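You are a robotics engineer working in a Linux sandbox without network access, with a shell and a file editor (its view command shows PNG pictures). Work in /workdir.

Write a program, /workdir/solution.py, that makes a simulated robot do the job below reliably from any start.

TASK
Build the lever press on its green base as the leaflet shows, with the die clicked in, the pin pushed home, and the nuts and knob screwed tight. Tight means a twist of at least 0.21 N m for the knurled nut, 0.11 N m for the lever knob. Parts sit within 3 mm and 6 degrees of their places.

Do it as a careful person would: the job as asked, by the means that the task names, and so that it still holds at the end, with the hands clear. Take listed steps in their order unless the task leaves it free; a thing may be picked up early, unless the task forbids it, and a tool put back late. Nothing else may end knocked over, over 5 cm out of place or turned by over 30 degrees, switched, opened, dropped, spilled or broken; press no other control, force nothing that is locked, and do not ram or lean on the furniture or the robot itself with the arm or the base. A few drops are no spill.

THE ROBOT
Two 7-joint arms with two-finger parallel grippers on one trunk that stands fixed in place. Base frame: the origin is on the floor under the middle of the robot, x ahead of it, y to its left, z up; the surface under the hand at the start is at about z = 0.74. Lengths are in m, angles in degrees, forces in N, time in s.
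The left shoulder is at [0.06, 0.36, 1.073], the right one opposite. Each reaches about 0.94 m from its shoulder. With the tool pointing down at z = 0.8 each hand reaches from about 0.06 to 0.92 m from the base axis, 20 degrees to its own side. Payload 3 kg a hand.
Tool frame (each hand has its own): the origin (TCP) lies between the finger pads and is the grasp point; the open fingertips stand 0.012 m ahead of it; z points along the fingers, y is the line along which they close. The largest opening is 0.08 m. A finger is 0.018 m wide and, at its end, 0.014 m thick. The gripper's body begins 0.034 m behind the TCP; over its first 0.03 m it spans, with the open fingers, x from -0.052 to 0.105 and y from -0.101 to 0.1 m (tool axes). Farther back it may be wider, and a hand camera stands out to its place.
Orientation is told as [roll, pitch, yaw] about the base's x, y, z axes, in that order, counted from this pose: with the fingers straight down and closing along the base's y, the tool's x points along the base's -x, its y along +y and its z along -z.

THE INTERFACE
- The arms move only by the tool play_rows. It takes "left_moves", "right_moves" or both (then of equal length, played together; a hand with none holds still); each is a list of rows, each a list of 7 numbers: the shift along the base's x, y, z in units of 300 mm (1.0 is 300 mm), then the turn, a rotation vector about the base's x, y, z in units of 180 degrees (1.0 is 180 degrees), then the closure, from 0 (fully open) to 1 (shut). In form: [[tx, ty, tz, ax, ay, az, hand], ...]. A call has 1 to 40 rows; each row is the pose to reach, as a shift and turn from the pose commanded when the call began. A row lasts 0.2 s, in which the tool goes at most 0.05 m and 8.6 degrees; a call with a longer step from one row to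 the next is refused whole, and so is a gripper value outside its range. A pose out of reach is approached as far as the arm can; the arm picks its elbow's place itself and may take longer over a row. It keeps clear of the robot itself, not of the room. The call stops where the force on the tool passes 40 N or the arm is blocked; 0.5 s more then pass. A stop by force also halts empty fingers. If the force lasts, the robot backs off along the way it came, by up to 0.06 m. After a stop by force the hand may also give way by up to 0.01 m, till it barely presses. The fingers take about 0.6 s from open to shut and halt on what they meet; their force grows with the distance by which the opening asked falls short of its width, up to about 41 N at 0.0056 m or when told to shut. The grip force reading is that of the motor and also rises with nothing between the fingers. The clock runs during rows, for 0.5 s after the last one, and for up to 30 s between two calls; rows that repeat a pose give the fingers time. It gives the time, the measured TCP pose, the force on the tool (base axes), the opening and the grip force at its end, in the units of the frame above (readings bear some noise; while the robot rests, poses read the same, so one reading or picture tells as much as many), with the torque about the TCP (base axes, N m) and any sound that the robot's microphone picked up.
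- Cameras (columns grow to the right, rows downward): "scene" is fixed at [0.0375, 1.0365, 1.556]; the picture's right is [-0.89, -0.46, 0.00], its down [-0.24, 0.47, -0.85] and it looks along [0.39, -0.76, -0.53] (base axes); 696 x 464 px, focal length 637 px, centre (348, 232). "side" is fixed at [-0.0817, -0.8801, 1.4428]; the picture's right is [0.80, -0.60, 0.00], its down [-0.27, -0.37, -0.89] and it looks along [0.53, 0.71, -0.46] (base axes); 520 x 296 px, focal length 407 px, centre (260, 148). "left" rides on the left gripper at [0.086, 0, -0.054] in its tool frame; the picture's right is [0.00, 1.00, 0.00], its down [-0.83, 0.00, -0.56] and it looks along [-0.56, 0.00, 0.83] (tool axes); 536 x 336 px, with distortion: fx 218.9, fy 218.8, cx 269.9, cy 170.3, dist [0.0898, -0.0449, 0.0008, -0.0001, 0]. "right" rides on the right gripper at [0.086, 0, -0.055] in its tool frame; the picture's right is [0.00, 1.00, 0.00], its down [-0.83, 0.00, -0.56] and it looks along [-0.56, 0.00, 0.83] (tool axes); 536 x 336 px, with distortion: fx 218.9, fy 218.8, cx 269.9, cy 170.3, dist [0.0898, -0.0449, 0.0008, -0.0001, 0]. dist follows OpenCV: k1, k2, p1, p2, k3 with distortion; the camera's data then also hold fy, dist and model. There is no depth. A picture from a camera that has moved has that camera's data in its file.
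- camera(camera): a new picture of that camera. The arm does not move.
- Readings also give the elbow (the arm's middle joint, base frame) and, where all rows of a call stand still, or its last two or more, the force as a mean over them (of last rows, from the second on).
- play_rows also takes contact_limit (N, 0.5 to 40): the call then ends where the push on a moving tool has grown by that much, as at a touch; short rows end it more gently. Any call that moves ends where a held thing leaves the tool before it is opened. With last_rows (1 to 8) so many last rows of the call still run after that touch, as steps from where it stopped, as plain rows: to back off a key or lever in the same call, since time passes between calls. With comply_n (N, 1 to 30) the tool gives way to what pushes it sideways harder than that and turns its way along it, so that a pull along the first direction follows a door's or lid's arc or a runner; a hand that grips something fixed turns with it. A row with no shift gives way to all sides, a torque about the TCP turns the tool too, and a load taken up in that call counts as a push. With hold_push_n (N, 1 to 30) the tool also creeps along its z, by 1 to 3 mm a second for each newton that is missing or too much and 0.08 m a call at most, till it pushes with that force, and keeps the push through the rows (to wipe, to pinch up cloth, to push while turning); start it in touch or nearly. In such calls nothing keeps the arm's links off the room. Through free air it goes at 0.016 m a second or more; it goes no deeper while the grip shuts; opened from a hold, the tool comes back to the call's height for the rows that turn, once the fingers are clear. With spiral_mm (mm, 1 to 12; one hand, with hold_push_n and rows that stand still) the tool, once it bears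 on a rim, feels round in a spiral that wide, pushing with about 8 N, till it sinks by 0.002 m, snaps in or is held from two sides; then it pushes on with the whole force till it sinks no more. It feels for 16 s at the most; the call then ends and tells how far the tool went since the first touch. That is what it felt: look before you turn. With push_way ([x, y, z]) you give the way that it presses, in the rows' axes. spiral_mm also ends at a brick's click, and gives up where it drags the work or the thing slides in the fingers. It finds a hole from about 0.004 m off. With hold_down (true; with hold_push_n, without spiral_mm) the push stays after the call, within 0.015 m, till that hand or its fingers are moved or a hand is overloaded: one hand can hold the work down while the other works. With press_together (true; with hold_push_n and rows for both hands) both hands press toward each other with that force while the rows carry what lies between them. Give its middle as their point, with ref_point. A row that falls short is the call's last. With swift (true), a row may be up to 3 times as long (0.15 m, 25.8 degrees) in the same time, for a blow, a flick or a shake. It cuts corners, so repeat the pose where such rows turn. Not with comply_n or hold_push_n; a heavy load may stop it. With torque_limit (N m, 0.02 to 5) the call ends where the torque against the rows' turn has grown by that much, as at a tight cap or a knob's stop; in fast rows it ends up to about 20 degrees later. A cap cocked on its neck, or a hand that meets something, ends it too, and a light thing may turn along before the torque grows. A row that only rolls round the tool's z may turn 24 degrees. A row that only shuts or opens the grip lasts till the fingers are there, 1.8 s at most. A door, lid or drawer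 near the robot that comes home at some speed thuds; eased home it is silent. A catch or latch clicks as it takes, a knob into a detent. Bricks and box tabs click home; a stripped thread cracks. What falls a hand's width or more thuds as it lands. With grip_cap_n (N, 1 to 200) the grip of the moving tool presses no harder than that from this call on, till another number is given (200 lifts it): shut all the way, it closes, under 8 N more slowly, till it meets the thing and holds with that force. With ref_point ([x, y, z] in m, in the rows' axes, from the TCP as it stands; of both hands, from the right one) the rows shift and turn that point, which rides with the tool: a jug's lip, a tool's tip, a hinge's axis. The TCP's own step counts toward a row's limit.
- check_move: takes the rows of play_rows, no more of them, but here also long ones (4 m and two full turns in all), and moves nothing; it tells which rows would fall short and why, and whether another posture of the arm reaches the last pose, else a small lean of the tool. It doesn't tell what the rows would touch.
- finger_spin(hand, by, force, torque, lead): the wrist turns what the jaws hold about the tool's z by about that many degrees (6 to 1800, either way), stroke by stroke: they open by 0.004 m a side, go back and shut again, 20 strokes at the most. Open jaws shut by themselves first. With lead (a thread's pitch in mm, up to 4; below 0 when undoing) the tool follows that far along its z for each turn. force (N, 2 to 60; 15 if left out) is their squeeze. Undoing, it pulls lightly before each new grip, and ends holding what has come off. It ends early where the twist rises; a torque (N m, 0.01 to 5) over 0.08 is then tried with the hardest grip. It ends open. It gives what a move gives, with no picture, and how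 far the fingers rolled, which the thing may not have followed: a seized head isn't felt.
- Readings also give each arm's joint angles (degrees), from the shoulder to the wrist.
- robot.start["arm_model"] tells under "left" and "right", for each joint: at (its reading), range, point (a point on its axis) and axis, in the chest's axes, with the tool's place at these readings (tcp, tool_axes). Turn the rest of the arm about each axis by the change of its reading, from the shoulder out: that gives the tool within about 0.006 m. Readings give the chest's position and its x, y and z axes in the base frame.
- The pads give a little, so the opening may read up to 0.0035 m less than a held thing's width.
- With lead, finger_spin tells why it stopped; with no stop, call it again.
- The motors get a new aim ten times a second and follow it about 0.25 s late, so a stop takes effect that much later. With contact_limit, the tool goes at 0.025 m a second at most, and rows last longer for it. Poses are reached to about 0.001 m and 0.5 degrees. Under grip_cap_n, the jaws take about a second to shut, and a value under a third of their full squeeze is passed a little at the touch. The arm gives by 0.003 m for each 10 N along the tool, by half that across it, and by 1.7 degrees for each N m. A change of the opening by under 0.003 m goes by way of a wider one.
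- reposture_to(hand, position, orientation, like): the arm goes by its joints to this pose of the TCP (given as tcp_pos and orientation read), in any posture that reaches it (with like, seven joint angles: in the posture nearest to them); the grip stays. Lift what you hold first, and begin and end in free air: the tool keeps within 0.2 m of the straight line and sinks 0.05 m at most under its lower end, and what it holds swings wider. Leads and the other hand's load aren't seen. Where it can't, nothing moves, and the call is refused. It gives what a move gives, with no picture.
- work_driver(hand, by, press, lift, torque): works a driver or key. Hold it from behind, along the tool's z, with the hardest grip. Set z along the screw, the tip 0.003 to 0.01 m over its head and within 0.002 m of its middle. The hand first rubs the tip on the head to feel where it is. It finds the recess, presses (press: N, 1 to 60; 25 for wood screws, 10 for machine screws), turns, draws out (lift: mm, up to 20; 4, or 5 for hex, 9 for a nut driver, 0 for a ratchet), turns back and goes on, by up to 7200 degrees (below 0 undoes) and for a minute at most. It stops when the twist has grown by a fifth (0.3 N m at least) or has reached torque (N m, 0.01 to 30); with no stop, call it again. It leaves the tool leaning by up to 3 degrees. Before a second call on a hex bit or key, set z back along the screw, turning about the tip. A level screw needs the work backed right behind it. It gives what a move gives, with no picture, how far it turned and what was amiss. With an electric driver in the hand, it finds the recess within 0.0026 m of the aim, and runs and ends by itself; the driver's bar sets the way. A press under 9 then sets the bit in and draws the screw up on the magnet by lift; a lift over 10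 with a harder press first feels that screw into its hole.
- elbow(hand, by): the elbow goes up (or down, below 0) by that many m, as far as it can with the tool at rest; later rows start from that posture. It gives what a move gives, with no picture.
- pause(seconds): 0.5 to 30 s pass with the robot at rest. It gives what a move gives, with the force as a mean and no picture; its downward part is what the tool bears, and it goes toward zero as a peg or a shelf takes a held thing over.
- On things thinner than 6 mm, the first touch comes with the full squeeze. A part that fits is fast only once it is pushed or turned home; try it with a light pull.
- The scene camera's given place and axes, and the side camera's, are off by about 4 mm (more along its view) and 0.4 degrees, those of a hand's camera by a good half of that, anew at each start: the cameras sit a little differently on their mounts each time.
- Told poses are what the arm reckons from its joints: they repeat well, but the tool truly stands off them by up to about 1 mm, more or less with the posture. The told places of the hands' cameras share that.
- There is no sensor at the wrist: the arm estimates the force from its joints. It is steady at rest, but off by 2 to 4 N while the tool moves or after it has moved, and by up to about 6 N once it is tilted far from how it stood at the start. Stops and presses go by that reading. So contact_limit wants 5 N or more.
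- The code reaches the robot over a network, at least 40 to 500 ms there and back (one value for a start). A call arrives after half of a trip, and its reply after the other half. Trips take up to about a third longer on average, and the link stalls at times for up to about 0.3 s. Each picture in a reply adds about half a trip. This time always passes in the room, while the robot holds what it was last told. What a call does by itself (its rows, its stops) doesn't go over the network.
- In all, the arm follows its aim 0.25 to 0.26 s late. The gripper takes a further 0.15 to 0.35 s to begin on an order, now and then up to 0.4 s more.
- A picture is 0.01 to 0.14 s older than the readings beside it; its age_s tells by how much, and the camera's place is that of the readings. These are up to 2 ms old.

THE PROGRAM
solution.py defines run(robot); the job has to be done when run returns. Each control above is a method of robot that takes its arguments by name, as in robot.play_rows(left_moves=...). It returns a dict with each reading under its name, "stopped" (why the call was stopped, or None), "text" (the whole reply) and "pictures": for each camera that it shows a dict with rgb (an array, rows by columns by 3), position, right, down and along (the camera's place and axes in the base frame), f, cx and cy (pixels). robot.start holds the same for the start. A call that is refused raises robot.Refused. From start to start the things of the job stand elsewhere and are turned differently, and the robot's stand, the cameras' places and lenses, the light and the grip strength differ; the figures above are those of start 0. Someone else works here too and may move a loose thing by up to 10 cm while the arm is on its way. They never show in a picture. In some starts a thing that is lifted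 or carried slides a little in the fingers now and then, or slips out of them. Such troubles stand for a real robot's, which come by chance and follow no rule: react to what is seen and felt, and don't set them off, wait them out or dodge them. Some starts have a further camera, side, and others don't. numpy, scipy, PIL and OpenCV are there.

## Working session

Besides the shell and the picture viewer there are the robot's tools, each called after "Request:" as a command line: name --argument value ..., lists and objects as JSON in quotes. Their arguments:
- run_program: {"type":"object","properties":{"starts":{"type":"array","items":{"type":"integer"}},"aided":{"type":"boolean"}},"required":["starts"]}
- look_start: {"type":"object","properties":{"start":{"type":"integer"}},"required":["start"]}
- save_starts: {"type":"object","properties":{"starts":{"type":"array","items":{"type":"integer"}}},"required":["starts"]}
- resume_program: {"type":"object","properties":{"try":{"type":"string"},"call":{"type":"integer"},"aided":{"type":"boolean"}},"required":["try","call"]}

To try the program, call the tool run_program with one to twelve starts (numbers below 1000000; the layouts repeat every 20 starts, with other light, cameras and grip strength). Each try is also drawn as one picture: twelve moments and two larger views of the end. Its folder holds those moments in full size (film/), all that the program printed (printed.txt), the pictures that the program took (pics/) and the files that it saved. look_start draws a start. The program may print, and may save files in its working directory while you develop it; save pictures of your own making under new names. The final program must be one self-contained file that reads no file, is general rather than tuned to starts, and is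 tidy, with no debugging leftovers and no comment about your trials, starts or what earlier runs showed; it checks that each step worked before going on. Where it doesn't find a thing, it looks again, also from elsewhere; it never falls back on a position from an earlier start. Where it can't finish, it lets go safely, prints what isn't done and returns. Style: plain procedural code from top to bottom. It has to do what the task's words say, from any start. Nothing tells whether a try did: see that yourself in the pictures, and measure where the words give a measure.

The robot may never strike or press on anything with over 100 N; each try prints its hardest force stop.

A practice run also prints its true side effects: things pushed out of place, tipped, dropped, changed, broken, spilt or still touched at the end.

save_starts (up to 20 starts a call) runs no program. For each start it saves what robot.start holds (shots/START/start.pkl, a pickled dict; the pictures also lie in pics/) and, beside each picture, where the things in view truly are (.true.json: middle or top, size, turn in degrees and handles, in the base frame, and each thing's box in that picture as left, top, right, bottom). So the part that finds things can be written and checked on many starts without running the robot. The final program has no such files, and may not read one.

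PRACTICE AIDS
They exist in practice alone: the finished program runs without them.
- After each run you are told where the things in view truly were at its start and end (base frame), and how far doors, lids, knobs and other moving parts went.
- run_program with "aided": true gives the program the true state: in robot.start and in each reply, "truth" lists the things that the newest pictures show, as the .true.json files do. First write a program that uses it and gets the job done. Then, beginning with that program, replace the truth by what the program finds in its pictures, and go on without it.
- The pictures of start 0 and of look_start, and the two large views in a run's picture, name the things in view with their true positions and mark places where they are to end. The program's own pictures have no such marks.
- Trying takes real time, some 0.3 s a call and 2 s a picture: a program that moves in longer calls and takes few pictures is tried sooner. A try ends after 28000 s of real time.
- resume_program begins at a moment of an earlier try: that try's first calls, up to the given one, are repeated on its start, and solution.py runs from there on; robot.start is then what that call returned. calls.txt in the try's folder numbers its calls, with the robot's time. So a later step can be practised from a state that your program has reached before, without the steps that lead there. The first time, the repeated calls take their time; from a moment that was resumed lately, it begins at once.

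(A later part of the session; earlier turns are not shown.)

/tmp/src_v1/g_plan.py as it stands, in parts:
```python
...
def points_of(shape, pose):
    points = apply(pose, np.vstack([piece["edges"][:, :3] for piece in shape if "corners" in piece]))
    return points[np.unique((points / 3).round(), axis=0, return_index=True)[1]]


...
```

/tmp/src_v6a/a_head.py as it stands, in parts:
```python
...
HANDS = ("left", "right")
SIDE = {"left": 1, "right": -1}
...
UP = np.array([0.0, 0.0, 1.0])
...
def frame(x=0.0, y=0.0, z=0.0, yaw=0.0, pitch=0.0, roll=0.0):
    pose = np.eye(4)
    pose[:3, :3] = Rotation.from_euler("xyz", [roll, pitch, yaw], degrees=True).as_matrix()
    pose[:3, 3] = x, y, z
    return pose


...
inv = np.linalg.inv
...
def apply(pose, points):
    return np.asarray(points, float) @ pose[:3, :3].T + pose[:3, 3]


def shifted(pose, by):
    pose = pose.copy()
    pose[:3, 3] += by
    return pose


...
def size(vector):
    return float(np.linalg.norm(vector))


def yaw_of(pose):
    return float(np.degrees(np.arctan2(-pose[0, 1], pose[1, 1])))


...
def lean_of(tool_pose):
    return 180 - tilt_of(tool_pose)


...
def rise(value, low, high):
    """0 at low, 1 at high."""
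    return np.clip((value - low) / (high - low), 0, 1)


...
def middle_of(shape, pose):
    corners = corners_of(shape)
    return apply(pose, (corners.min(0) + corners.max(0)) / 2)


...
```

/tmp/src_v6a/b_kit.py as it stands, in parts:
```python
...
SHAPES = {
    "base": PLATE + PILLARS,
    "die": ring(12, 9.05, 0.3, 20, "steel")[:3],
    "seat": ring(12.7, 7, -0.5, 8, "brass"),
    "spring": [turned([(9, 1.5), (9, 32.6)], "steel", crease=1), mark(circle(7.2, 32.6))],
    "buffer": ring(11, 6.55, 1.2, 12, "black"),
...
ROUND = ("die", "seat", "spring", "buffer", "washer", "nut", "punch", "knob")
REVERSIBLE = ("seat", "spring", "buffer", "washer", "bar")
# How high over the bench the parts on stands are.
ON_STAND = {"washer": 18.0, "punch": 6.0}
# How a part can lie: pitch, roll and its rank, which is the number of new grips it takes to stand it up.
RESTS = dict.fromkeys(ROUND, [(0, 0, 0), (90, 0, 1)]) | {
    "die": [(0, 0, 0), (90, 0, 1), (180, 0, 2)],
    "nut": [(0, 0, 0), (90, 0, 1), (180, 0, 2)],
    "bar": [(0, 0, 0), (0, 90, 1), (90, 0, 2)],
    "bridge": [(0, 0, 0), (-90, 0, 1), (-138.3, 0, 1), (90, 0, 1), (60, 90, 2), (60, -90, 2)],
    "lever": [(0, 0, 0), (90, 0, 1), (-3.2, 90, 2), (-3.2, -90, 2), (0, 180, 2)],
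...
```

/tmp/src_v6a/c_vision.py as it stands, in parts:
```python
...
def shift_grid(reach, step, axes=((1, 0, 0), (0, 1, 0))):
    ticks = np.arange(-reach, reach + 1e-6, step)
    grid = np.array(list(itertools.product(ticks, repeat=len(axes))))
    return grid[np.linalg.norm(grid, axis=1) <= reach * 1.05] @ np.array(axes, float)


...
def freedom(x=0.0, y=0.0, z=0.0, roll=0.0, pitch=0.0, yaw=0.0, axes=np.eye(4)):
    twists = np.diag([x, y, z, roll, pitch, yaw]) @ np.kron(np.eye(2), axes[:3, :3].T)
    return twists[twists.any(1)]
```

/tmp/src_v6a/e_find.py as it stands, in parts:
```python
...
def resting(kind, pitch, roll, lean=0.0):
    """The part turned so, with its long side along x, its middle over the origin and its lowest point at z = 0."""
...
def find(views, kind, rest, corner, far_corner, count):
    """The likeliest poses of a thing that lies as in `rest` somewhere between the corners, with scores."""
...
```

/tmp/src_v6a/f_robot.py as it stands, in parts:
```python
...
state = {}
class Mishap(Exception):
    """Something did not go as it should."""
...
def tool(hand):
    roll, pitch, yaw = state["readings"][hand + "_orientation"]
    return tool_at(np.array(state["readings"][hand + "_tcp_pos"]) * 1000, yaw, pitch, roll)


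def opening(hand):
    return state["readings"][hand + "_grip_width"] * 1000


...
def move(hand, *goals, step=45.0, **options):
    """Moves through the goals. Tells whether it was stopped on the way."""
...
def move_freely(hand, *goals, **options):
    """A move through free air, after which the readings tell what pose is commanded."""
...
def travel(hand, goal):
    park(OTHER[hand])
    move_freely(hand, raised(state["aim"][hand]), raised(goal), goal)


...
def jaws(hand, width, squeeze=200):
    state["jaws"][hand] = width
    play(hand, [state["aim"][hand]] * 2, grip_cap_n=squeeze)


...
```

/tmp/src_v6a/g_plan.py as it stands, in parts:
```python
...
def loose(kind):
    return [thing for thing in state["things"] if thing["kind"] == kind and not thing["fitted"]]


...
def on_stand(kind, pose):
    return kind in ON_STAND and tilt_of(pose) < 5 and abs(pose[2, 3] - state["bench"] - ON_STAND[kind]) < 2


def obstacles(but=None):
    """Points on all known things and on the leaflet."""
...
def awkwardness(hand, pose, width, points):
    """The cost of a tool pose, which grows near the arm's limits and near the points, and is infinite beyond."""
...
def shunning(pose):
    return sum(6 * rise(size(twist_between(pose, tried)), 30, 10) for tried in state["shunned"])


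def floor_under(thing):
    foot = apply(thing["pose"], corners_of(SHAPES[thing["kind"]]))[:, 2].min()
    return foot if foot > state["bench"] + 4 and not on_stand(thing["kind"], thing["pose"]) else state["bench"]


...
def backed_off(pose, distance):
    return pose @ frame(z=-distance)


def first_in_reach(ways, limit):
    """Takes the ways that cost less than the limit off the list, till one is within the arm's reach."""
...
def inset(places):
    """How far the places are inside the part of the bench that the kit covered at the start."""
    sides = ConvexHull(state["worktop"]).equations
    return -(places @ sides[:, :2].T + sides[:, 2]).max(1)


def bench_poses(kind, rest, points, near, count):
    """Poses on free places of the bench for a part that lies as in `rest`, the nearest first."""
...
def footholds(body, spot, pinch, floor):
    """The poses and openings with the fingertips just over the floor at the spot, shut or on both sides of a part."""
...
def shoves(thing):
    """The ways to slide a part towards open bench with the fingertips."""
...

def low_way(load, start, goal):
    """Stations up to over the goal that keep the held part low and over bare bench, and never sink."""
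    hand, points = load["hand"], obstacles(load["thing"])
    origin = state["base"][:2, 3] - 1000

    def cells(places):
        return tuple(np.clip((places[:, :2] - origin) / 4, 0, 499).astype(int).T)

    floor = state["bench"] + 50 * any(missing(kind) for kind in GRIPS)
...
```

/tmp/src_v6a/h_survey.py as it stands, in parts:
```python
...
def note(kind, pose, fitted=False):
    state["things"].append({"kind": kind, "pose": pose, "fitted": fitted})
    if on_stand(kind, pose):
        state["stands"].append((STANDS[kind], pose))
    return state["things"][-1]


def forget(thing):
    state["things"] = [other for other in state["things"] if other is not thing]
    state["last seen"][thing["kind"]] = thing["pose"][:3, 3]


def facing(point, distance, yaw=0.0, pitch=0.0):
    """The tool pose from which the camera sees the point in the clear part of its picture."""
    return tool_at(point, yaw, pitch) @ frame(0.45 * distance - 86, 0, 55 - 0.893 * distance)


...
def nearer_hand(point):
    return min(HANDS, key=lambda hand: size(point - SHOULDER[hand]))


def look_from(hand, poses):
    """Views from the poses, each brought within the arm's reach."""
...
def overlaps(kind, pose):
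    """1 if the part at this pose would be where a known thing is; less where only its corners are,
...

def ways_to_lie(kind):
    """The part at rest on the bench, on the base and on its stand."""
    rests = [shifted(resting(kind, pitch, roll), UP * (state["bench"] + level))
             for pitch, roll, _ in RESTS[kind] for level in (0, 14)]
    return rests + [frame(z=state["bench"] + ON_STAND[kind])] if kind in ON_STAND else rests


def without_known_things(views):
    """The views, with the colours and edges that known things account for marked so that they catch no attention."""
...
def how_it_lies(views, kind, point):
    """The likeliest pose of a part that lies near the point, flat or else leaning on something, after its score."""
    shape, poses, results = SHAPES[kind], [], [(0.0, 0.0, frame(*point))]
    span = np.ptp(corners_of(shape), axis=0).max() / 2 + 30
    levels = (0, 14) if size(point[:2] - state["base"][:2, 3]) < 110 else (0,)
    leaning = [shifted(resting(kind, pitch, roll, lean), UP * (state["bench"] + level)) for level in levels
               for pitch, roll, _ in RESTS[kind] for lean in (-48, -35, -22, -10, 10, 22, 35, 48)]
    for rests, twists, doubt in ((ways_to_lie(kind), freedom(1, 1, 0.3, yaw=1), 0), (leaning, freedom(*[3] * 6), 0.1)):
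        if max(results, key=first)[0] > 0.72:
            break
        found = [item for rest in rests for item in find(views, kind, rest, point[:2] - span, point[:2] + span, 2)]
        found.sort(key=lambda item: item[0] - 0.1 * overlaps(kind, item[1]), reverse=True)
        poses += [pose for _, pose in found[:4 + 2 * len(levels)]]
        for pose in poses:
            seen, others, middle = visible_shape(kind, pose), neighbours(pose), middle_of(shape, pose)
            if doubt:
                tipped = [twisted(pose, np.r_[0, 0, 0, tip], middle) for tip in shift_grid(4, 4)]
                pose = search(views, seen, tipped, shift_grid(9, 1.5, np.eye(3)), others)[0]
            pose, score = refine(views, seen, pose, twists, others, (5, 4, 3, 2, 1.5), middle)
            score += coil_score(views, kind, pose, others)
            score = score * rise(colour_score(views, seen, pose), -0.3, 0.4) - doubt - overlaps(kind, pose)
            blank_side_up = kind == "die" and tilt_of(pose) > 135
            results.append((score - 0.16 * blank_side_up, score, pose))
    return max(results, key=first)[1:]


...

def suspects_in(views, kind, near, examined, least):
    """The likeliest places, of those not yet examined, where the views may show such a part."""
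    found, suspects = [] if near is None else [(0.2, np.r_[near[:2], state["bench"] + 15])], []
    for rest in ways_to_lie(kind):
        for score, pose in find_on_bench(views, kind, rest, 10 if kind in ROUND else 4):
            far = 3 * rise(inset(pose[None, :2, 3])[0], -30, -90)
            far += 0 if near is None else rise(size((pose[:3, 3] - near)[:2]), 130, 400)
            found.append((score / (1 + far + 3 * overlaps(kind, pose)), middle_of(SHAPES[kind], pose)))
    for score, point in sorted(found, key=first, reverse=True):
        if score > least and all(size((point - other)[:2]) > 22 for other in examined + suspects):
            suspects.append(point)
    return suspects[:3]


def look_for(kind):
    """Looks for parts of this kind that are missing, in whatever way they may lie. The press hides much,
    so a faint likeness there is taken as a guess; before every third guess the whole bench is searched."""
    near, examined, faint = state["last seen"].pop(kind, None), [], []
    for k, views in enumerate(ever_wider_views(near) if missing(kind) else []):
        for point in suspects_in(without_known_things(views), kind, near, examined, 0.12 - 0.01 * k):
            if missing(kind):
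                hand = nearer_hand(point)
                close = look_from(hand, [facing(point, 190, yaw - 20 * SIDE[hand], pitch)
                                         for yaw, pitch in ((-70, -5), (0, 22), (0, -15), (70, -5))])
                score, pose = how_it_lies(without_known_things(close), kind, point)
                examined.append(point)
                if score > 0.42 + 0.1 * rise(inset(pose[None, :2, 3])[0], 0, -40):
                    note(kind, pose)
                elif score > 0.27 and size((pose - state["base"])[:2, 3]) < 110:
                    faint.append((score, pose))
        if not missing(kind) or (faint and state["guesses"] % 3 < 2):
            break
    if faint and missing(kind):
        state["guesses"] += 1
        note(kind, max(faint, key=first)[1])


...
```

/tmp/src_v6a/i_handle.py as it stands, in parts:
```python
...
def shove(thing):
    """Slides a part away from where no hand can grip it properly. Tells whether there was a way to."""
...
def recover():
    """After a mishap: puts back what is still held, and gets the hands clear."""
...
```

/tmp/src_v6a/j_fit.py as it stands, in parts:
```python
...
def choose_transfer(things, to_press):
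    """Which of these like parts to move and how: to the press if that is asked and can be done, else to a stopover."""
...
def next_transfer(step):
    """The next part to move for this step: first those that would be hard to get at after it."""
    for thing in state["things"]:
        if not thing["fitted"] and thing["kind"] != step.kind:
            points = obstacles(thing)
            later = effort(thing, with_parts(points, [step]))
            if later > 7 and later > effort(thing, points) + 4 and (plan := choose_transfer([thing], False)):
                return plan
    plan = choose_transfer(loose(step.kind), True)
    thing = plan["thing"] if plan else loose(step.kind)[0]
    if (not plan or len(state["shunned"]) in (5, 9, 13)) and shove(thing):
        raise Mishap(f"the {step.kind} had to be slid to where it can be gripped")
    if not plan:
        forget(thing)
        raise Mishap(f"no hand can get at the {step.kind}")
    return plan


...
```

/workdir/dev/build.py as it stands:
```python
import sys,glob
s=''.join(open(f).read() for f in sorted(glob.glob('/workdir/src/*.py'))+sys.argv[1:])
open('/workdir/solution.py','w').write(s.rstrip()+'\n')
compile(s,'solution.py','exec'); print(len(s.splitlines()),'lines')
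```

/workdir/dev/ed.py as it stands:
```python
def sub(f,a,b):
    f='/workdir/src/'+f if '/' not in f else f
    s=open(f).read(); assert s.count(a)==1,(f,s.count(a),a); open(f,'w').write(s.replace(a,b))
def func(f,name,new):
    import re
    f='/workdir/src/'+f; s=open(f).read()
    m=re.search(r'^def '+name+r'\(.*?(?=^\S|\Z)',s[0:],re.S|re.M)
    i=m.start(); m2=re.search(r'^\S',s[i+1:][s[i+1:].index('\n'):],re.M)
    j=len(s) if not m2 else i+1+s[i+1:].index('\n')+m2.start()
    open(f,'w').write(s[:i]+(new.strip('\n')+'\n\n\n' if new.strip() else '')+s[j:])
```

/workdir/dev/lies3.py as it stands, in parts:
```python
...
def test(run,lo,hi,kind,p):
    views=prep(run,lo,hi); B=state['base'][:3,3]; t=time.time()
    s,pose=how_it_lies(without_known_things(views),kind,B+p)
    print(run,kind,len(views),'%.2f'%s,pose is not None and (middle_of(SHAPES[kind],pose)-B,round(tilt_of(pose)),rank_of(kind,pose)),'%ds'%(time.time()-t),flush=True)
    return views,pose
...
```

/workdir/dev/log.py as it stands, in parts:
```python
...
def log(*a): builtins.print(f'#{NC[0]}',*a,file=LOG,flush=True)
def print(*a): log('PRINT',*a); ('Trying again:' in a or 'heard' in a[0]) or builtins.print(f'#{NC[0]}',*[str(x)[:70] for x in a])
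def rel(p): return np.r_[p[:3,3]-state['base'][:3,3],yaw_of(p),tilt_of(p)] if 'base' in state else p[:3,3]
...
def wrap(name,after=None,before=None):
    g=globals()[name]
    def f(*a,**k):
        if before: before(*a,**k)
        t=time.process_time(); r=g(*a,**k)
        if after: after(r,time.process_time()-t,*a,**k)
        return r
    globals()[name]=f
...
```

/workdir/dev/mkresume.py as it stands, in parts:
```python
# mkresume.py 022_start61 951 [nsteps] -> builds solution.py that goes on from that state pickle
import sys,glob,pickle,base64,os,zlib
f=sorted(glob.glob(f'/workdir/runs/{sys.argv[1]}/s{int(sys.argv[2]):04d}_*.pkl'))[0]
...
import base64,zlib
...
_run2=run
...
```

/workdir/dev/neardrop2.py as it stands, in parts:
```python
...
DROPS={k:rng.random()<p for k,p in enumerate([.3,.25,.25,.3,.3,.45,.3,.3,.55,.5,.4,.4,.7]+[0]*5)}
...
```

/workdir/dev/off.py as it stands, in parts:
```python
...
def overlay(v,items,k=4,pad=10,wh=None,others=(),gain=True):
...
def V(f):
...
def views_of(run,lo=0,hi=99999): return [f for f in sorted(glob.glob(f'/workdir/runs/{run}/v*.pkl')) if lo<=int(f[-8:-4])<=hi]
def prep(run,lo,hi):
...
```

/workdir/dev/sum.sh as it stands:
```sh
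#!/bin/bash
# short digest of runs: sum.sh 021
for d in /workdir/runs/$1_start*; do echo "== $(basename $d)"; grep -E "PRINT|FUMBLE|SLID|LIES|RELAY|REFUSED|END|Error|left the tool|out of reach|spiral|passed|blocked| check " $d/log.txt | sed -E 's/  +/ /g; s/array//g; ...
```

```bash
cd /workdir && sed -n '/^#956 /,/^#1001 /p' runs/039_start7/log.txt | cut -c1-330 | tail -5; grep " base " runs/039_start7/log.txt | cut -c1-200; cat > /tmp/a.py <<'E'
exec(open('/workdir/dev/off.py').read())
fs=views_of('039_start7',985,1000)[-3:]+views_of('039_start7',708,718)[:3]
ims=[V(f)['raw'][::-1,::-1] for f in fs]
for f in fs: v=V(f); print(f[-9:],v['tool'][:3,3]-v['base'][:3,3])
cv2.imwrite('/tmp/a.png',np.vstack([np.hstack(ims[:3]),np.hstack(ims[3:6])])[...,::-1])
E
python /tmp/a.py
```

```text
#956 LIES nut 4 views at [-249.6 -257.    27.4] score 0.00 (array([-249.6, -257. ,   35.4]), array([-0.,  0.]), 0) [[9.0, -14.0, 108.0, 44.0, 52], [-42.0, -180.0, 8.0, 108.0, 0]] 1 s
#1000   play r 11 {} t 2182.2 [ 228.5 -420.   160. ] [-0.3, -15.2, 20.3] F [-1.2, -0.3, -0.1] Mz -0.08 w 80.0 0.0 stopped in row 11 (right hand): the force on the tool passed its limit at 40 N (the readings are fro [-34.6, 31.2, 24.6, 109.2, -8.2, 29.4, -28.2]
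#1000 PRINT Trying again: the right hand was stopped
#1001   play r 2 {'contact_limit': 20} t 2185.0 [ 219.  -423.7  198.2] [-0.2, -15.1, 20.3] F [0.0, 0.2, -1.6] Mz -0.11 w 80.0 0.0
#76 base [495.  -60.5 740.2] -0.08 leaflet [201.  -30.3   0.    6.4   0. ]
v0992.pkl [  86.43 -323.79  178.62]
v0995.pkl [ 250.03 -402.79  121.92]
v0998.pkl [ 262.13 -391.09  114.22]
v0709.pkl [ -6.47  55.41 129.52]
v0712.pkl [ 40.83  63.41 165.72]
v0715.pkl [-27.87  38.31 156.12]
```

View /tmp/a.png

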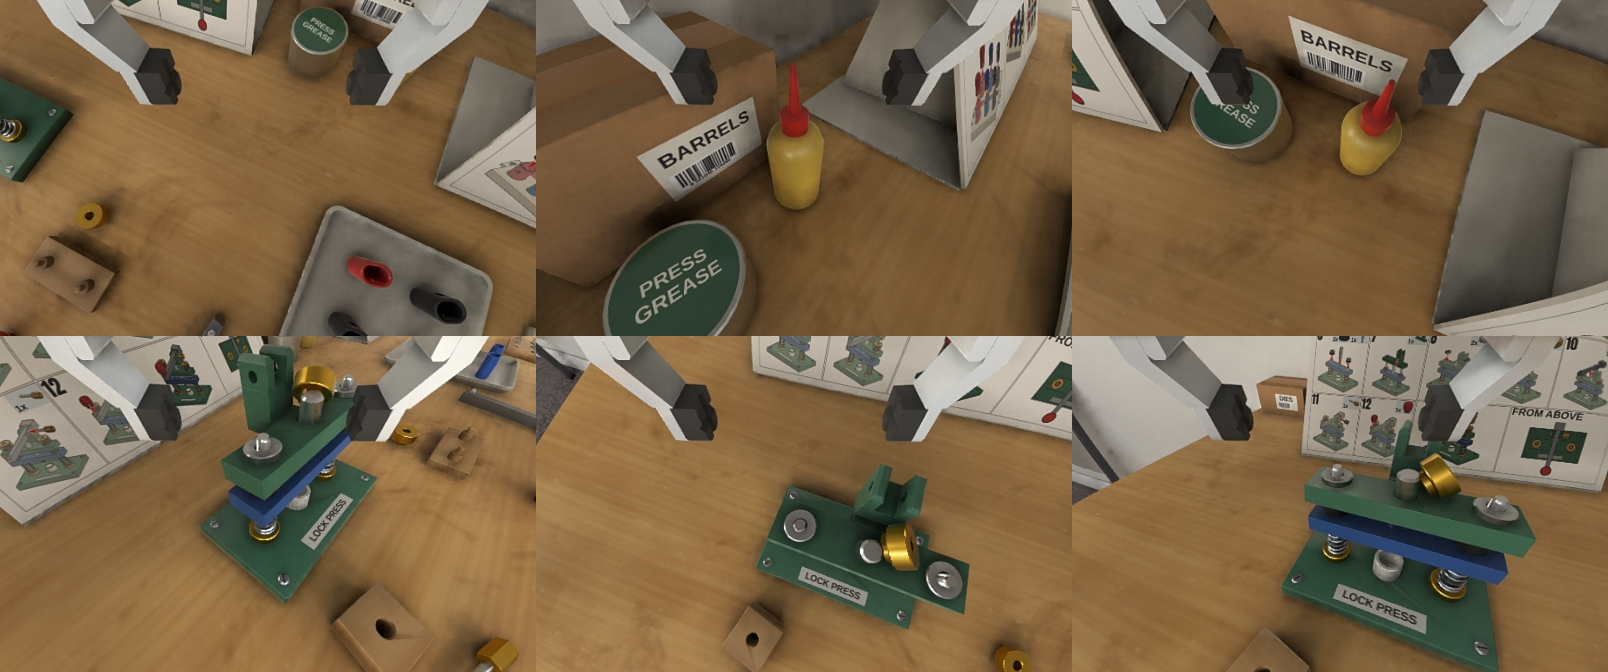

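```bash
cd /workdir && cat > /tmp/e.py <<'E'
exec(open('/workdir/dev/ed.py').read())
func('h_survey.py','ways_to_lie','''
def top_of_press():
    """How high over the bench the uppermost plate of the press is so far."""
    return max(PLATE_TOPS.get(thing["kind"], 0) for thing in state["things"] if thing["fitted"])


def ways_to_lie(kind, levels):
    """The part at rest at these heights over the bench, and on its stand."""
    rests = [shifted(resting(kind, pitch, roll), UP * (state["bench"] + level))
             for pitch, roll, _ in RESTS[kind] for level in levels]
    return rests + [frame(z=state["bench"] + ON_STAND[kind])] if kind in ON_STAND else rests


def at_press(point):
    return size(point[:2] - state["base"][:2, 3]) < 110
''')
sub('b_kit.py','''# How high over the bench the parts on stands are.
ON_STAND = {"washer": 18.0, "punch": 6.0}
''','''# How high over the bench the parts on stands are, and the tops of the press's plates.
ON_STAND = {"washer": 18.0, "punch": 6.0}
PLATE_TOPS = {"base": 14, "bar": 70, "bridge": 97}
''')
sub('h_survey.py','''    levels = (0, 14) if size(point[:2] - state["base"][:2, 3]) < 110 else (0,)
    leaning = [shifted(resting(kind, pitch, roll, lean), UP * (state["bench"] + level)) for level in levels
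               for pitch, roll, _ in RESTS[kind] for lean in (-48, -35, -22, -10, 10, 22, 35, 48)]
    for rests, twists, doubt in ((ways_to_lie(kind), freedom(1, 1, 0.3, yaw=1), 0), (leaning, freedom(*[3] * 6), 0.1)):
        if max(results, key=first)[0] > 0.72:
            break
        found = [item for rest in rests for item in find(views, kind, rest, point[:2] - span, point[:2] + span, 2)]
        found.sort(key=lambda item: item[0] - 0.1 * overlaps(kind, item[1]), reverse=True)
        poses += [pose for _, pose in found[:4 + 2 * len(levels)]]
''','''    levels = [0, 14 if point[2] < state["bench"] + 70 else top_of_press()]
    flat = ways_to_lie(kind, levels)
    leaning = [shifted(resting(kind, pitch, roll, lean), UP * (state["bench"] + level))
               for level in levels[:1 + at_press(point)] for pitch, roll, _ in RESTS[kind]
               for lean in (-48, -35, -22, -10, 10, 22, 35, 48)]
    for rests, twists, doubt in ((flat, freedom(1, 1, 0.3, yaw=1), 0), (leaning, freedom(*[3] * 6), 0.1)):
        if max(results, key=first)[0] > 0.72:
            break
        count = 1 if len(rests) > 50 else 2
        found = [item for rest in rests for item in find(views, kind, rest, point[:2] - span, point[:2] + span, count)]
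        found.sort(key=lambda item: item[0] - 0.1 * overlaps(kind, item[1]), reverse=True)
        poses += [pose for _, pose in found[:8]]
''')
func('h_survey.py','suspects_in','''
def suspects_in(views, kind, near, examined, least):
    """The likeliest places, of those not yet examined, where the views may show such a part."""
    found, suspects = [] if near is None else [(0.2, np.r_[near[:2], state["bench"] + 15])], []
    sightings = [item for rest in ways_to_lie(kind, (0, 14))
                 for item in find_on_bench(views, kind, rest, 10 if kind in ROUND else 4)]
    sightings += [item for rest in ways_to_lie(kind, {14, top_of_press()})
                  for item in find(views, kind, rest, state["base"][:2, 3] - 70, state["base"][:2, 3] + 70, 2)]
    for score, pose in sightings:
        far = 3 * rise(inset(pose[None, :2, 3])[0], -30, -90)
        far += 0 if near is None else rise(size((pose[:3, 3] - near)[:2]), 130, 400)
        found.append((score / (1 + far + 4 * overlaps(kind, pose)), middle_of(SHAPES[kind], pose)))
    for score, point in sorted(found, key=first, reverse=True):
        if score > least and all(size((point - other) * [1, 1, 0.4]) > 22 for other in examined + suspects):
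            suspects.append(point)
    return suspects[:3]
''')
sub('h_survey.py','''                hand = nearer_hand(point)
                close = look_from(hand, [facing(point, 190, yaw - 20 * SIDE[hand], pitch)
''','''                hand, inside = nearer_hand(point), inset(point[None, :2])[0]
                close = look_from(hand, [facing(point, 190 + 110 * rise(inside, -50, -130), yaw - 20 * SIDE[hand], pitch)
''')
sub('h_survey.py','''rise(inset(pose[None, :2, 3])[0], 0, -40):''','''rise(inset(pose[None, :2, 3])[0], 0, -40):''')
sub('h_survey.py','''size((pose - state["base"])[:2, 3]) < 110:''','''at_press(pose[:3, 3]):''')
E
python /tmp/e.py; awk 'length>120' src/*.py; cat > /tmp/a.py <<'E'
exec(open('/workdir/dev/lies3.py').read().split("if __name__")[0])
views=prep('039_start7',690,706); B=state['base'][:3,3]; print(len(views)); t=time.time()
S=suspects_in(without_known_things(views),'nut',B+[3,25,150],[],0.12); print([p-B for p in S],time.time()-t)
v,pose=test('039_start7',708,718,'nut',S[0]-B)
state['shunned']=[]; state['load']=None
reachable=lambda *a: True; make_ready=lambda h: None
th=note('nut',pose)
p=choose_transfer([th],True); print(p and (p['cost'],p['final'],p['hand'],p['pick'][:3,3]-B,yaw_of(p['pick']),lean_of(p['pick'])))
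p=first_in_reach(shoves(th),np.inf); print(p and (p['cost'],p['open'],p['hand'],p['pick'][:3,3]-B,p['put'][:3,3]-B,yaw_of(p['pick']),lean_of(p['pick'])))
print(inset(B[None,:2]+np.array([[300,-420],[252,-413],[-27,-465],[30,-528]])))
E
python /tmp/a.py
```

```text
                close = look_from(hand, [facing(point, 190 + 110 * rise(inside, -50, -130), yaw - 20 * SIDE[hand], pitch)
6
[array([ 11.37, -15.78, 105.  ]), array([ 3., 25., 15.]), array([173.28, 154.14,  22.  ])] 8.523457050323486
039_start7 nut 4 0.36 (array([ 10.91, -18.38, 112.41]), 129, 3) 30s
None
(np.float64(5.823250019613846), np.float64(38.32485949420811), 'right', array([  9.16, -20.93, 113.77]), array([  1.43, -23.  , 113.77]), 75.0, 19.99999999999997)
[-246.97 -206.86 -117.32 -193.9 ]
```

```bash
cd /workdir && cat > /tmp/e.py <<'E'
exec(open('/workdir/dev/ed.py').read())
sub('h_survey.py','''                hand, inside = nearer_hand(point), inset(point[None, :2])[0]
                close = look_from(hand, [facing(point, 190 + 110 * rise(inside, -50, -130), yaw - 20 * SIDE[hand], pitch)
                                         for yaw, pitch in ((-70, -5), (0, 22), (0, -15), (70, -5))])
                score, pose = how_it_lies(without_known_things(close), kind, point)
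''','''                score, pose = how_it_lies(without_known_things(views_round(point)), kind, point)
''')
sub('h_survey.py','''def suspects_in(''','''def views_round(point):
    """Close views of a point from several sides; from further off where other things may stand round it."""
    hand, distance = nearer_hand(point), 190 + 120 * rise(inset(point[None, :2])[0], -60, -160)
    return look_from(hand, [facing(point, distance, yaw - 20 * SIDE[hand], pitch)
                            for yaw, pitch in ((-70, -5), (0, 22), (0, -15), (70, -5))])


def suspects_in(''')
sub('h_survey.py','''        far = 3 * rise(inset(pose[None, :2, 3])[0], -30, -90)
''','''        far = 9 * rise(inset(pose[None, :2, 3])[0], -30, -240)
''')
E
python /tmp/e.py; ls runs/039_start7/s06*; sed -n '/^#66[0-9] /,/^#684 /p' runs/039_start7/log.txt | grep -E "PLAN|FUMBLE|PRINT" | cut -c1-150
```

```text
runs/039_start7/s0604_plan.pkl
runs/039_start7/s0648_plan.pkl
runs/039_start7/s0669_nut.pkl
runs/039_start7/s0669_plan.pkl
#670 PLAN nut right final cost 0.6 pick [  51.9 -305.3   17.    26.   180. ] put [  0.1  48.  126.   79.9 180. ] gripcost 0.0 0.7 s [-14.  -7.  45. 15
#681 FUMBLE nut [  3.7  25.3 160.7  76.3 179.8]
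#682 PRINT Trying again: the nut slipped out of the fingers
```

```bash
cd /workdir && cat > /tmp/x.py <<'E'

_g=get_to_know_bench; TR['budget']=520; TR['until']=time.time()+900; rng=np.random.default_rng(1); DROPS=[1,1]
def get_to_know_bench():
    _g(); t=min(loose('nut'),key=lambda t:t['pose'][1,3]); t['pose']=tool('right'); forget(t); state['jaws']['right']=0; state['aim']={h:tool(h) for h in HANDS}; recover()
_carry=carry
def carry(goal):
    load=state['load']; hand,kind=load['hand'],load['thing']['kind']
    if DROPS and size((goal-state['base'])[:2,3])<70:
        DROPS.pop(); g=goal.copy(); g[:3,3]=state['base'][:3,3]+[rng.uniform(0,8),rng.choice([-1,1])*rng.uniform(20,28),150]
        _carry(g); log('FUMBLE',kind,rel(g)); state['load']=None; jaws(hand,36); state['load']=load; jaws(hand,0)
    _carry(goal)
def screw_tight(*a): raise RuntimeError('practice over')
wrap('shove',lambda r,t,th: log('PRINT shove',r,rel(th['pose'])))
E
python dev/mkresume.py 039_start7 669 1 /tmp/x.py
```

```text
1966 lines
```

Request:
resume_program --try "039_start7" --call 682 --aided true

```text
start 7: the program ran to its end; ended at 1575 s after 37 calls; force stops 0; side effects: none; picture: runs/040_start7/film.png
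truly, at the start (base frame, m): spring seat middle [0.57, -0.034, 0.744], turned 3.0 degrees; return spring middle [0.293, 0.254, 0.757], turned 18.0 degrees; rubber buffer middle [0.377, -0.165, 0.746], turned -93.0 degrees; thick washer middle [0.396, -0.227, 0.76], turned -91.0 degrees; spring seat middle [0.625, 0.083, 0.744], turned 54.0 degrees; return spring middle [0.33, 0.126, 0.757], turned -66.0 degrees; rubber buffer middle [0.53, 0.208, 0.746], turned 81.0 degrees; thick washer middle [0.396, -0.277, 0.76], turned -91.0 degrees; slide bar middle [0.501, 0.099, 0.747], turned 124.0 degrees; punch middle [0.391, -0.004, 0.78], turned -104.0 degrees; press bridge middle [0.578, -0.26, 0.765], turned 15.0 degrees; press lever middle [0.343, -0.397, 0.75], turned 80.0 degrees; pivot pin middle [0.334, -0.026, 0.747], turned -114.0 degrees; nest die middle [0.387, 0.159, 0.75], turned -137.0 degrees; knurled nut middle [0.547, -0.365, 0.748], turned 3.0 degrees; knurled nut middle [0.453, -0.241, 0.748], turned 108.0 degrees
truly, at the end (base frame, m): spring seat middle [0.495, -0.108, 0.758], turned 50.0 degrees; return spring middle [0.495, -0.108, 0.779], turned 7.0 degrees; rubber buffer middle [0.495, -0.108, 0.816], turned -148.0 degrees; thick washer middle [0.495, -0.012, 0.84], turned -79.0 degrees; spring seat middle [0.495, -0.012, 0.758], turned -145.0 degrees; return spring middle [0.494, -0.013, 0.779], turned -79.0 degrees; rubber buffer middle [0.496, -0.012, 0.816], turned 62.0 degrees; thick washer middle [0.495, -0.108, 0.84], turned -105.0 degrees; slide bar middle [0.495, -0.06, 0.803], turned 90.0 degrees; punch middle [0.495, -0.06, 0.82], turned -57.0 degrees; press bridge middle [0.512, -0.059, 0.846], turned -90.0 degrees; press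 lever middle [0.343, -0.397, 0.75], turned 80.0 degrees; pivot pin middle [0.334, -0.026, 0.747], turned -114.0 degrees; nest die middle [0.495, -0.06, 0.758], turned -150.0 degrees; knurled nut middle [0.504, -0.075, 0.848], turned 44.0 degrees; knurled nut middle [0.453, -0.241, 0.748], turned 108.0 degrees
^^^^^^^^^^^^^^^^^^^^^^^^^^^^^^^^^
RuntimeError: call budget
```

Request:
resume_program --try "039_start7" --call 682 --aided true

```text
start 7: the program ran to its end; ended at 1841 s after 166 calls; force stops 0; side effects: press nut is still touched; picture: runs/041_start7/film.png
truly, at the start (base frame, m): spring seat middle [0.57, -0.034, 0.744], turned 3.0 degrees; return spring middle [0.293, 0.254, 0.757], turned 18.0 degrees; rubber buffer middle [0.377, -0.165, 0.746], turned -93.0 degrees; thick washer middle [0.396, -0.227, 0.76], turned -91.0 degrees; spring seat middle [0.625, 0.083, 0.744], turned 54.0 degrees; return spring middle [0.33, 0.126, 0.757], turned -66.0 degrees; rubber buffer middle [0.53, 0.208, 0.746], turned 81.0 degrees; thick washer middle [0.396, -0.277, 0.76], turned -91.0 degrees; slide bar middle [0.501, 0.099, 0.747], turned 124.0 degrees; punch middle [0.391, -0.004, 0.78], turned -104.0 degrees; press bridge middle [0.578, -0.26, 0.765], turned 15.0 degrees; press lever middle [0.343, -0.397, 0.75], turned 80.0 degrees; pivot pin middle [0.334, -0.026, 0.747], turned -114.0 degrees; nest die middle [0.387, 0.159, 0.75], turned -137.0 degrees; knurled nut middle [0.547, -0.365, 0.748], turned 3.0 degrees; knurled nut middle [0.453, -0.241, 0.748], turned 108.0 degrees
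truly, at the end (base frame, m): spring seat middle [0.495, -0.108, 0.758], turned 50.0 degrees; return spring middle [0.495, -0.108, 0.779], turned 7.0 degrees; rubber buffer middle [0.495, -0.108, 0.816], turned -148.0 degrees; thick washer middle [0.495, -0.012, 0.84], turned -79.0 degrees; spring seat middle [0.495, -0.012, 0.758], turned -145.0 degrees; return spring middle [0.494, -0.013, 0.779], turned -79.0 degrees; thick washer middle [0.495, -0.108, 0.84], turned -105.0 degrees; slide bar middle [0.495, -0.06, 0.803], turned 90.0 degrees; press bridge middle [0.512, -0.059, 0.846], turned -90.0 degrees; press lever middle [0.343, -0.397, 0.75], turned 80.0 degrees; pivot pin middle [0.334, -0.026, 0.747], turned -114.0 degrees; nest die middle [0.495, -0.06, 0.758], turned -150.0 degrees; knurled nut middle [0.505, -0.076, 0.848], turned 48.0 degrees; knurled nut middle [0.495, -0.012, 0.856], turned -5.0 degrees; lever knob middle [0.306, -0.228, 0.757], turned 100.0 degrees; punch block middle [0.391, -0.004, 0.751], turned -104.0 degrees
^^^^^^^^^^^^^^^^^^^^^^^^^^^^^^^
RuntimeError: practice over
```

```bash
cd /workdir && cat > dev/sum2.sh <<'E'
bash /workdir/dev/sum.sh $1 400 | grep -v -E " check |slipped out|heard: thud|left the tool" | sed -E 's/4 views at \[[^]]*\] score//; s/\.[0-9]([],) ])/\1/g; s/\.([], ])/\1/g; s/, / /g; s/\[ /[/g; s/ +\]/]/g; s/[()]//g; s/PRINT (Trying again: )?//; s/  +/ /g' | cut -c1-125
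E
bash dev/sum2.sh 041
```

```text
== 041_start7
#27 LIES nut 0.36 [10 -17 111] [116 127] 3 [[9 -14 108 44 52] [-42 -180 8 108 0]] 20 s
#40 LIES nut 0.07 [51 19 31] [176 98] 3 [[9 -14 108 44 52] [-42 -180 8 108 0]] 21 s
#54 FUMBLE nut [4 21 150 -58 180]
#93 LIES nut 0.76 [6 19 105] [0 0] 0 [[10 -15 108 48 49] [5 21 105 99 6]] 1 s
#106 FUMBLE nut [7 22 150 -58 179]
#145 LIES nut 0.74 [9 22 104] [-0 0] 0 [[10 -15 108 48 49] [9 23 105 110 6]] 2 s
 def screw_tight*a: raise RuntimeError'practice over'
RuntimeError: practice over
#165 END cpu 66 t 1841.2
```

```bash
cd /workdir && sed -i 's/DROPS=\[1,1\]/DROPS=[]/' /tmp/x.py && cat >> /tmp/x.py <<'E'
_loose=loose
def loose(kind): return [t for t in _loose(kind) if size(t['pose'][:2,3]-[453,-241])>5]
E
python dev/mkresume.py 039_start7 669 1 /tmp/x.py
```

```text
1968 lines
```

Request:
resume_program --try "039_start7" --call 682 --aided true

```text
start 7: the program ran to its end; ended at 2684 s after 521 calls; force stops 0; side effects: none; picture: runs/042_start7/film.png
truly, at the start (base frame, m): spring seat middle [0.57, -0.034, 0.744], turned 3.0 degrees; return spring middle [0.293, 0.254, 0.757], turned 18.0 degrees; rubber buffer middle [0.377, -0.165, 0.746], turned -93.0 degrees; thick washer middle [0.396, -0.227, 0.76], turned -91.0 degrees; spring seat middle [0.625, 0.083, 0.744], turned 54.0 degrees; return spring middle [0.33, 0.126, 0.757], turned -66.0 degrees; rubber buffer middle [0.53, 0.208, 0.746], turned 81.0 degrees; thick washer middle [0.396, -0.277, 0.76], turned -91.0 degrees; slide bar middle [0.501, 0.099, 0.747], turned 124.0 degrees; punch middle [0.391, -0.004, 0.78], turned -104.0 degrees; press bridge middle [0.578, -0.26, 0.765], turned 15.0 degrees; press lever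 middle [0.343, -0.397, 0.75], turned 80.0 degrees; pivot pin middle [0.334, -0.026, 0.747], turned -114.0 degrees; nest die middle [0.387, 0.159, 0.75], turned -137.0 degrees; knurled nut middle [0.547, -0.365, 0.748], turned 3.0 degrees; knurled nut middle [0.453, -0.241, 0.748], turned 108.0 degrees
truly, at the end (base frame, m): spring seat middle [0.495, -0.108, 0.758], turned 50.0 degrees; return spring middle [0.495, -0.108, 0.779], turned 7.0 degrees; rubber buffer middle [0.495, -0.108, 0.816], turned -148.0 degrees; thick washer middle [0.495, -0.012, 0.84], turned -79.0 degrees; spring seat middle [0.495, -0.012, 0.758], turned -145.0 degrees; return spring middle [0.494, -0.013, 0.779], turned -79.0 degrees; thick washer middle [0.495, -0.108, 0.84], turned -105.0 degrees; slide bar middle [0.495, -0.06, 0.803], turned 90.0 degrees; punch middle [0.495, -0.06, 0.82], turned -57.0 degrees; press bridge middle [0.512, -0.059, 0.846], turned -90.0 degrees; press lever middle [0.343, -0.397, 0.75], turned 80.0 degrees; pivot pin middle [0.334, -0.026, 0.747], turned -114.0 degrees; nest die middle [0.495, -0.06, 0.758], turned -150.0 degrees; knurled nut middle [0.504, -0.075, 0.848], turned 44.0 degrees; knurled nut middle [0.453, -0.241, 0.748], turned 108.0 degrees; lever knob middle [0.306, -0.228, 0.757], turned 100.0 degrees
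^^^^^^^^^^^^^^^^^^^^^^^^^^^^^^^^^
RuntimeError: call budget
```

```bash
cd /workdir && bash dev/sum2.sh 042
```

```text
== 042_start7
#27 LIES nut 0.39 [10 -15 105] [0 0] 0 [[9 -14 108 44 52] [-42 -180 8 108 0]] 14 s
#40 LIES nut 0.23 [30 11 22] [-0 0] 0 [[9 -14 108 44 52] [-42 -180 8 108 0]] 13 s
#53 LIES nut 0.00 [175 154 30] [-0 0] 0 [[9 -14 108 44 52] [-42 -180 8 108 0]] 12 s
#53 shove False [10 -15 97 0 0]
#53 no hand can get at the nut
#80 LIES nut 0.38 [10 -15 105] [0 0] 0 [[9 -14 108 44 52] [-42 -180 8 108 0]] 14 s
#92 LIES nut 0.09 [56 -17 13] [180 90] 1 [[9 -14 108 44 52] [-42 -180 8 108 0]] 18 s
#105 LIES nut 0.00 [175 149 30] [-0 0] 0 [[9 -14 108 44 52] [-42 -180 8 108 0]] 12 s
#105 shove False [10 -15 97 0 0]
#105 no hand can get at the nut
#132 LIES nut 0.37 [9 -15 105] [0 0] 0 [[9 -14 108 44 52] [-42 -180 8 108 0]] 16 s
#144 LIES nut 0.12 [26 -16 22] [0 0] 0 [[9 -14 108 44 52] [-42 -180 8 108 0]] 19 s
#157 LIES nut 0.00 [175 149 30] [-0 0] 0 [[9 -14 108 44 52] [-42 -180 8 108 0]] 13 s
#189 LIES nut 0.24 [56 -21 27] [179 90] 1 [[9 -14 108 44 52] [-42 -180 8 108 0]] 25 s
#202 LIES nut 0.00 [23 -91 16] [-0 0] 0 [[9 -14 108 44 52] [-42 -180 8 108 0]] 1 s
#215 LIES nut 0.00 [185 29 35] [-0 0] 0 [[9 -14 108 44 52] [-42 -180 8 108 0]] 13 s
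#257 LIES nut 0.00 [190 -25 30] [-0 0] 0 [[9 -14 108 44 52] [-42 -180 8 108 0]] 13 s
#271 LIES nut 0.00 [182 73 30] [-0 0] 0 [[9 -14 108 44 52] [-42 -180 8 108 0]] 14 s
#284 LIES nut 0.09 [-289 -270 27] [89 90] 1 [[9 -14 108 44 52] [-42 -180 8 108 0]] 1 s
#308 LIES nut 0.00 [88 -218 16] [-0 0] 0 [[9 -14 108 44 52] [-42 -180 8 108 0]] 1 s
#321 LIES nut 0.00 [79 -198 30] [-0 0] 0 [[9 -14 108 44 52] [-42 -180 8 108 0]] 1 s
#372 LIES nut 0.07 [-321 -308 8] [-2 105] 3 [[9 -14 108 44 52] [-42 -180 8 108 0]] 2 s
#387 LIES nut 0.15 [44 -70 27] [-179 90] 1 [[9 -14 108 44 52] [-42 -180 8 108 0]] 18 s
#436 LIES nut 0.00 [223 187 21] [-0 0] 0 [[9 -14 108 44 52] [-42 -180 8 108 0]] 14 s
#438 PLAN nut right RELAY cost 24 pick [9 -15 114 68 171] put [-7 147 17 62 174] 
#442 the nut is not where it was seen
#468 LIES nut 0.37 [9 -15 105] [0 0] 0 [[9 -14 108 44 52] [-42 -180 8 108 0]] 17 s
#480 LIES nut 0.11 [44 -15 27] [163 90] 1 [[9 -14 108 44 52] [-42 -180 8 108 0]] 6 s
#493 LIES nut 0.00 [177 150 30] [-0 0] 0 [[9 -14 108 44 52] [-42 -180 8 108 0]] 13 s
#494 PLAN nut left RELAY cost 24 pick [9 -15 114 -111 171] put [-67 135 17 -58 174] 
#499 the nut is not where it was seen
 if NC[0]>TR.get'budget',2800 or time.time>TR.get'until',9e99: raise RuntimeError'call budget'
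RuntimeError: call budget
#521 END cpu 366 t 2683.0
```

```bash
cd /workdir && rm -rf /tmp/src_v6b && cp -r src /tmp/src_v6b && cat > /tmp/e.py <<'E'
exec(open('/workdir/dev/ed.py').read())
sub('g_plan.py','''def low_way(''','''def plucks(thing):
    """The ways to pinch a small part that is lodged on the press, however it lies, and to bring it to open bench."""
    kind, points, ways = thing["kind"], obstacles(thing), []
    body, middle = points_of(SHAPES[kind], thing["pose"]), middle_of(SHAPES[kind], thing["pose"])
    if np.ptp(body, axis=0).max() > 70 or floor_under(thing) == state["bench"]:
        return ways
    spots = bench_poses("knob", np.eye(4), points, apply(state["base"], (-120, 0, 0)), 3)
    for depth, hand in itertools.product((4, 10), HANDS):
        for start, width in footholds(body, middle, True, max(floor_under(thing), middle[2] - depth)):
            cost = awkwardness(hand, start, width, np.vstack([points, body])) + shunning(start) - depth / 2 - 10
            for spot in spots if cost < np.inf else []:
                put = shifted(start, spot[:3, 3] - np.r_[middle[:2], floor_under(thing) - 3])
                ways.append({"cost": cost + awkwardness(hand, put, width, points), "hand": hand, "open": width,
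                             "pick": start, "put": put, "lifted": True})
    return [item for item in ways if item["cost"] < np.inf]


def low_way(''')
func('i_handle.py','shove','''
def dislodge(thing):
    """Slides or plucks a part away from where no hand can grip it properly. Tells whether there was a way to."""
    plan = None if on_stand(thing["kind"], thing["pose"]) else first_in_reach(shoves(thing) + plucks(thing), np.inf)
    if plan:
        hand, start, goal = plan["hand"], plan["pick"], shifted(plan["put"], UP)
        forget(thing)
        state["shunned"].append(start)
        state["jaws"][hand] = plan["open"]
        travel(hand, backed_off(start, 100))
        move_freely(hand, backed_off(start, 6), contact_limit=10)
        move(hand, start, step=2, contact_limit=7)
        jaws(hand, 0, 15)
        if "lifted" in plan:
            load = {"hand": hand, "thing": thing, "held": inv(start) @ thing["pose"], "grip": {"width": plan["open"]}}
            move_freely(hand, backed_off(start, 30), step=4, contact_limit=12)
            move_freely(hand, *low_way(load, state["aim"][hand], goal), step=20, contact_limit=12)
        move(hand, goal, step=5, contact_limit=12)
        state["last seen"][thing["kind"]] = thing["pose"][:3, 3] + (tool(hand) - start)[:3, 3]
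        jaws(hand, opening(hand) + 7)
        move_freely(hand, backed_off(state["aim"][hand], 45), contact_limit=20)
    return bool(plan)
''')
sub('j_fit.py','''    if (not plan or len(state["shunned"]) in (5, 9, 13)) and shove(thing):
        raise Mishap(f"the {step.kind} had to be slid to where it can be gripped")
''','''    failures = len(state["shunned"])
    if (not plan or failures in (5, 9, 13) or (failures and "guess" in thing)) and dislodge(thing):
        raise Mishap(f"the {thing['kind']} had to be moved to where it can be gripped")
''')
sub('h_survey.py','''        note(kind, max(faint, key=first)[1])
''','''        note(kind, max(faint, key=first)[1])["guess"] = True
''')
sub('h_survey.py','''state["guesses"] % 3 < 2''','''state["guesses"] % 4 < 3''')
sub('h_survey.py','every third guess','every fourth guess')
sub('h_survey.py','''        found.append((score / (1 + far + 4 * overlaps(kind, pose)), middle_of(SHAPES[kind], pose)))
''','''        found.append((score / (1 + far + 6 * overlaps(kind, pose)), middle_of(SHAPES[kind], pose)))
''')
E
python /tmp/e.py; awk 'length>120' src/*.py; sed -i "s/wrap('shove'/wrap('dislodge'/" /tmp/x.py dev/neardrop*.py; sed -i "s/TR\['budget'\]=520; TR\['until'\]=time.time()+900/TR['budget']=250; TR['until']=time.time()+420/" /tmp/x.py; cat > /tmp/a.py <<'E'
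exec(open('/workdir/dev/lies3.py').read().split("if __name__")[0])
views=prep('039_start7',708,718); B=state['base'][:3,3]
state['shunned']=[]; state['load']=None
reachable=lambda *a: True; make_ready=lambda h: None
th=note('nut',frame(*(B+[10,-15,97]))); t=time.time()
p=first_in_reach(plucks(th),np.inf); print(p and (p['cost'],p['open'],p['hand'],p['pick'][:3,3]-B,p['put'][:3,3]-B,yaw_of(p['pick']),lean_of(p['pick'])),time.time()-t)
print(apply(inv(state['leaflet']),B+np.array([[175,150,22],[190,-25,22]])))
v=prep('042_start7',42,53); cv2.imwrite('/tmp/a.png',np.hstack([overlay(w,[(B+np.array([[175.,150,22]]),None)],k=2,wh=(150,120)) for w in v])[...,::-1])
E
python /tmp/a.py;  python dev/mkresume.py 039_start7 669 1 /tmp/x.py
```

```text
None 0.40692996978759766
[[ -5.63 182.04  22.  ]
 [-10.3    6.46  22.  ]]
1991 lines
```

View /tmp/a.png

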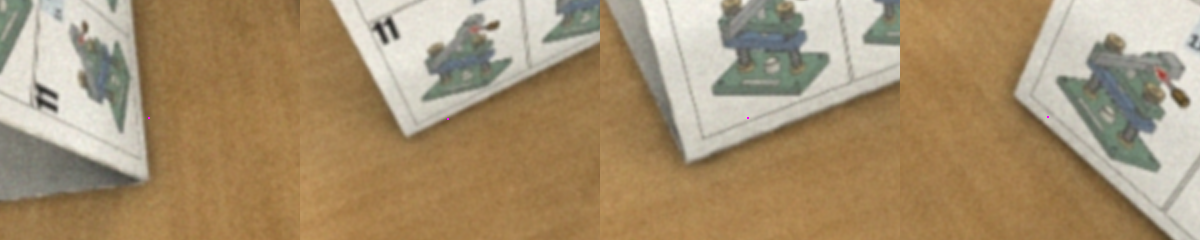

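```bash
cd /workdir && cat > /tmp/e.py <<'E'
exec(open('/workdir/dev/ed.py').read())
sub('g_plan.py','''    for depth, hand in itertools.product((4, 10), HANDS):
        for start, width in footholds(body, middle, True, max(floor_under(thing), middle[2] - depth)):
            cost = awkwardness(hand, start, width, np.vstack([points, body])) + shunning(start) - depth / 2 - 10
''','''    for aside, depth, hand in itertools.product(shift_grid(8, 4), (3, 10), HANDS):
        for start, width in footholds(body, middle + aside, True, max(floor_under(thing), middle[2] - depth)):
            cost = awkwardness(hand, start, width, with_part) + shunning(start) + size(aside) - depth / 2 - 20
''')
sub('g_plan.py','''    spots = bench_poses("knob", np.eye(4), points, apply(state["base"], (-120, 0, 0)), 3)
''','''    with_part = np.vstack([points, body])
    spots = bench_poses("knob", np.eye(4), points, apply(state["base"], (-120, 0, 0)), 3)
''')
E
python /tmp/e.py; awk 'length>120' src/*.py; python /tmp/a.py;  python dev/mkresume.py 039_start7 669 1 /tmp/x.py
```

```text
(np.float64(-8.750519146529015), np.float64(36.79763737866796), 'left', array([  8.  , -22.46, 111.5 ]), array([-129.17, -100.09,   17.5 ]), -105.00000000000001, 0.0) 5.293942451477051
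[[ -5.63 182.04  22.  ]
 [-10.3    6.46  22.  ]]
1992 lines
```

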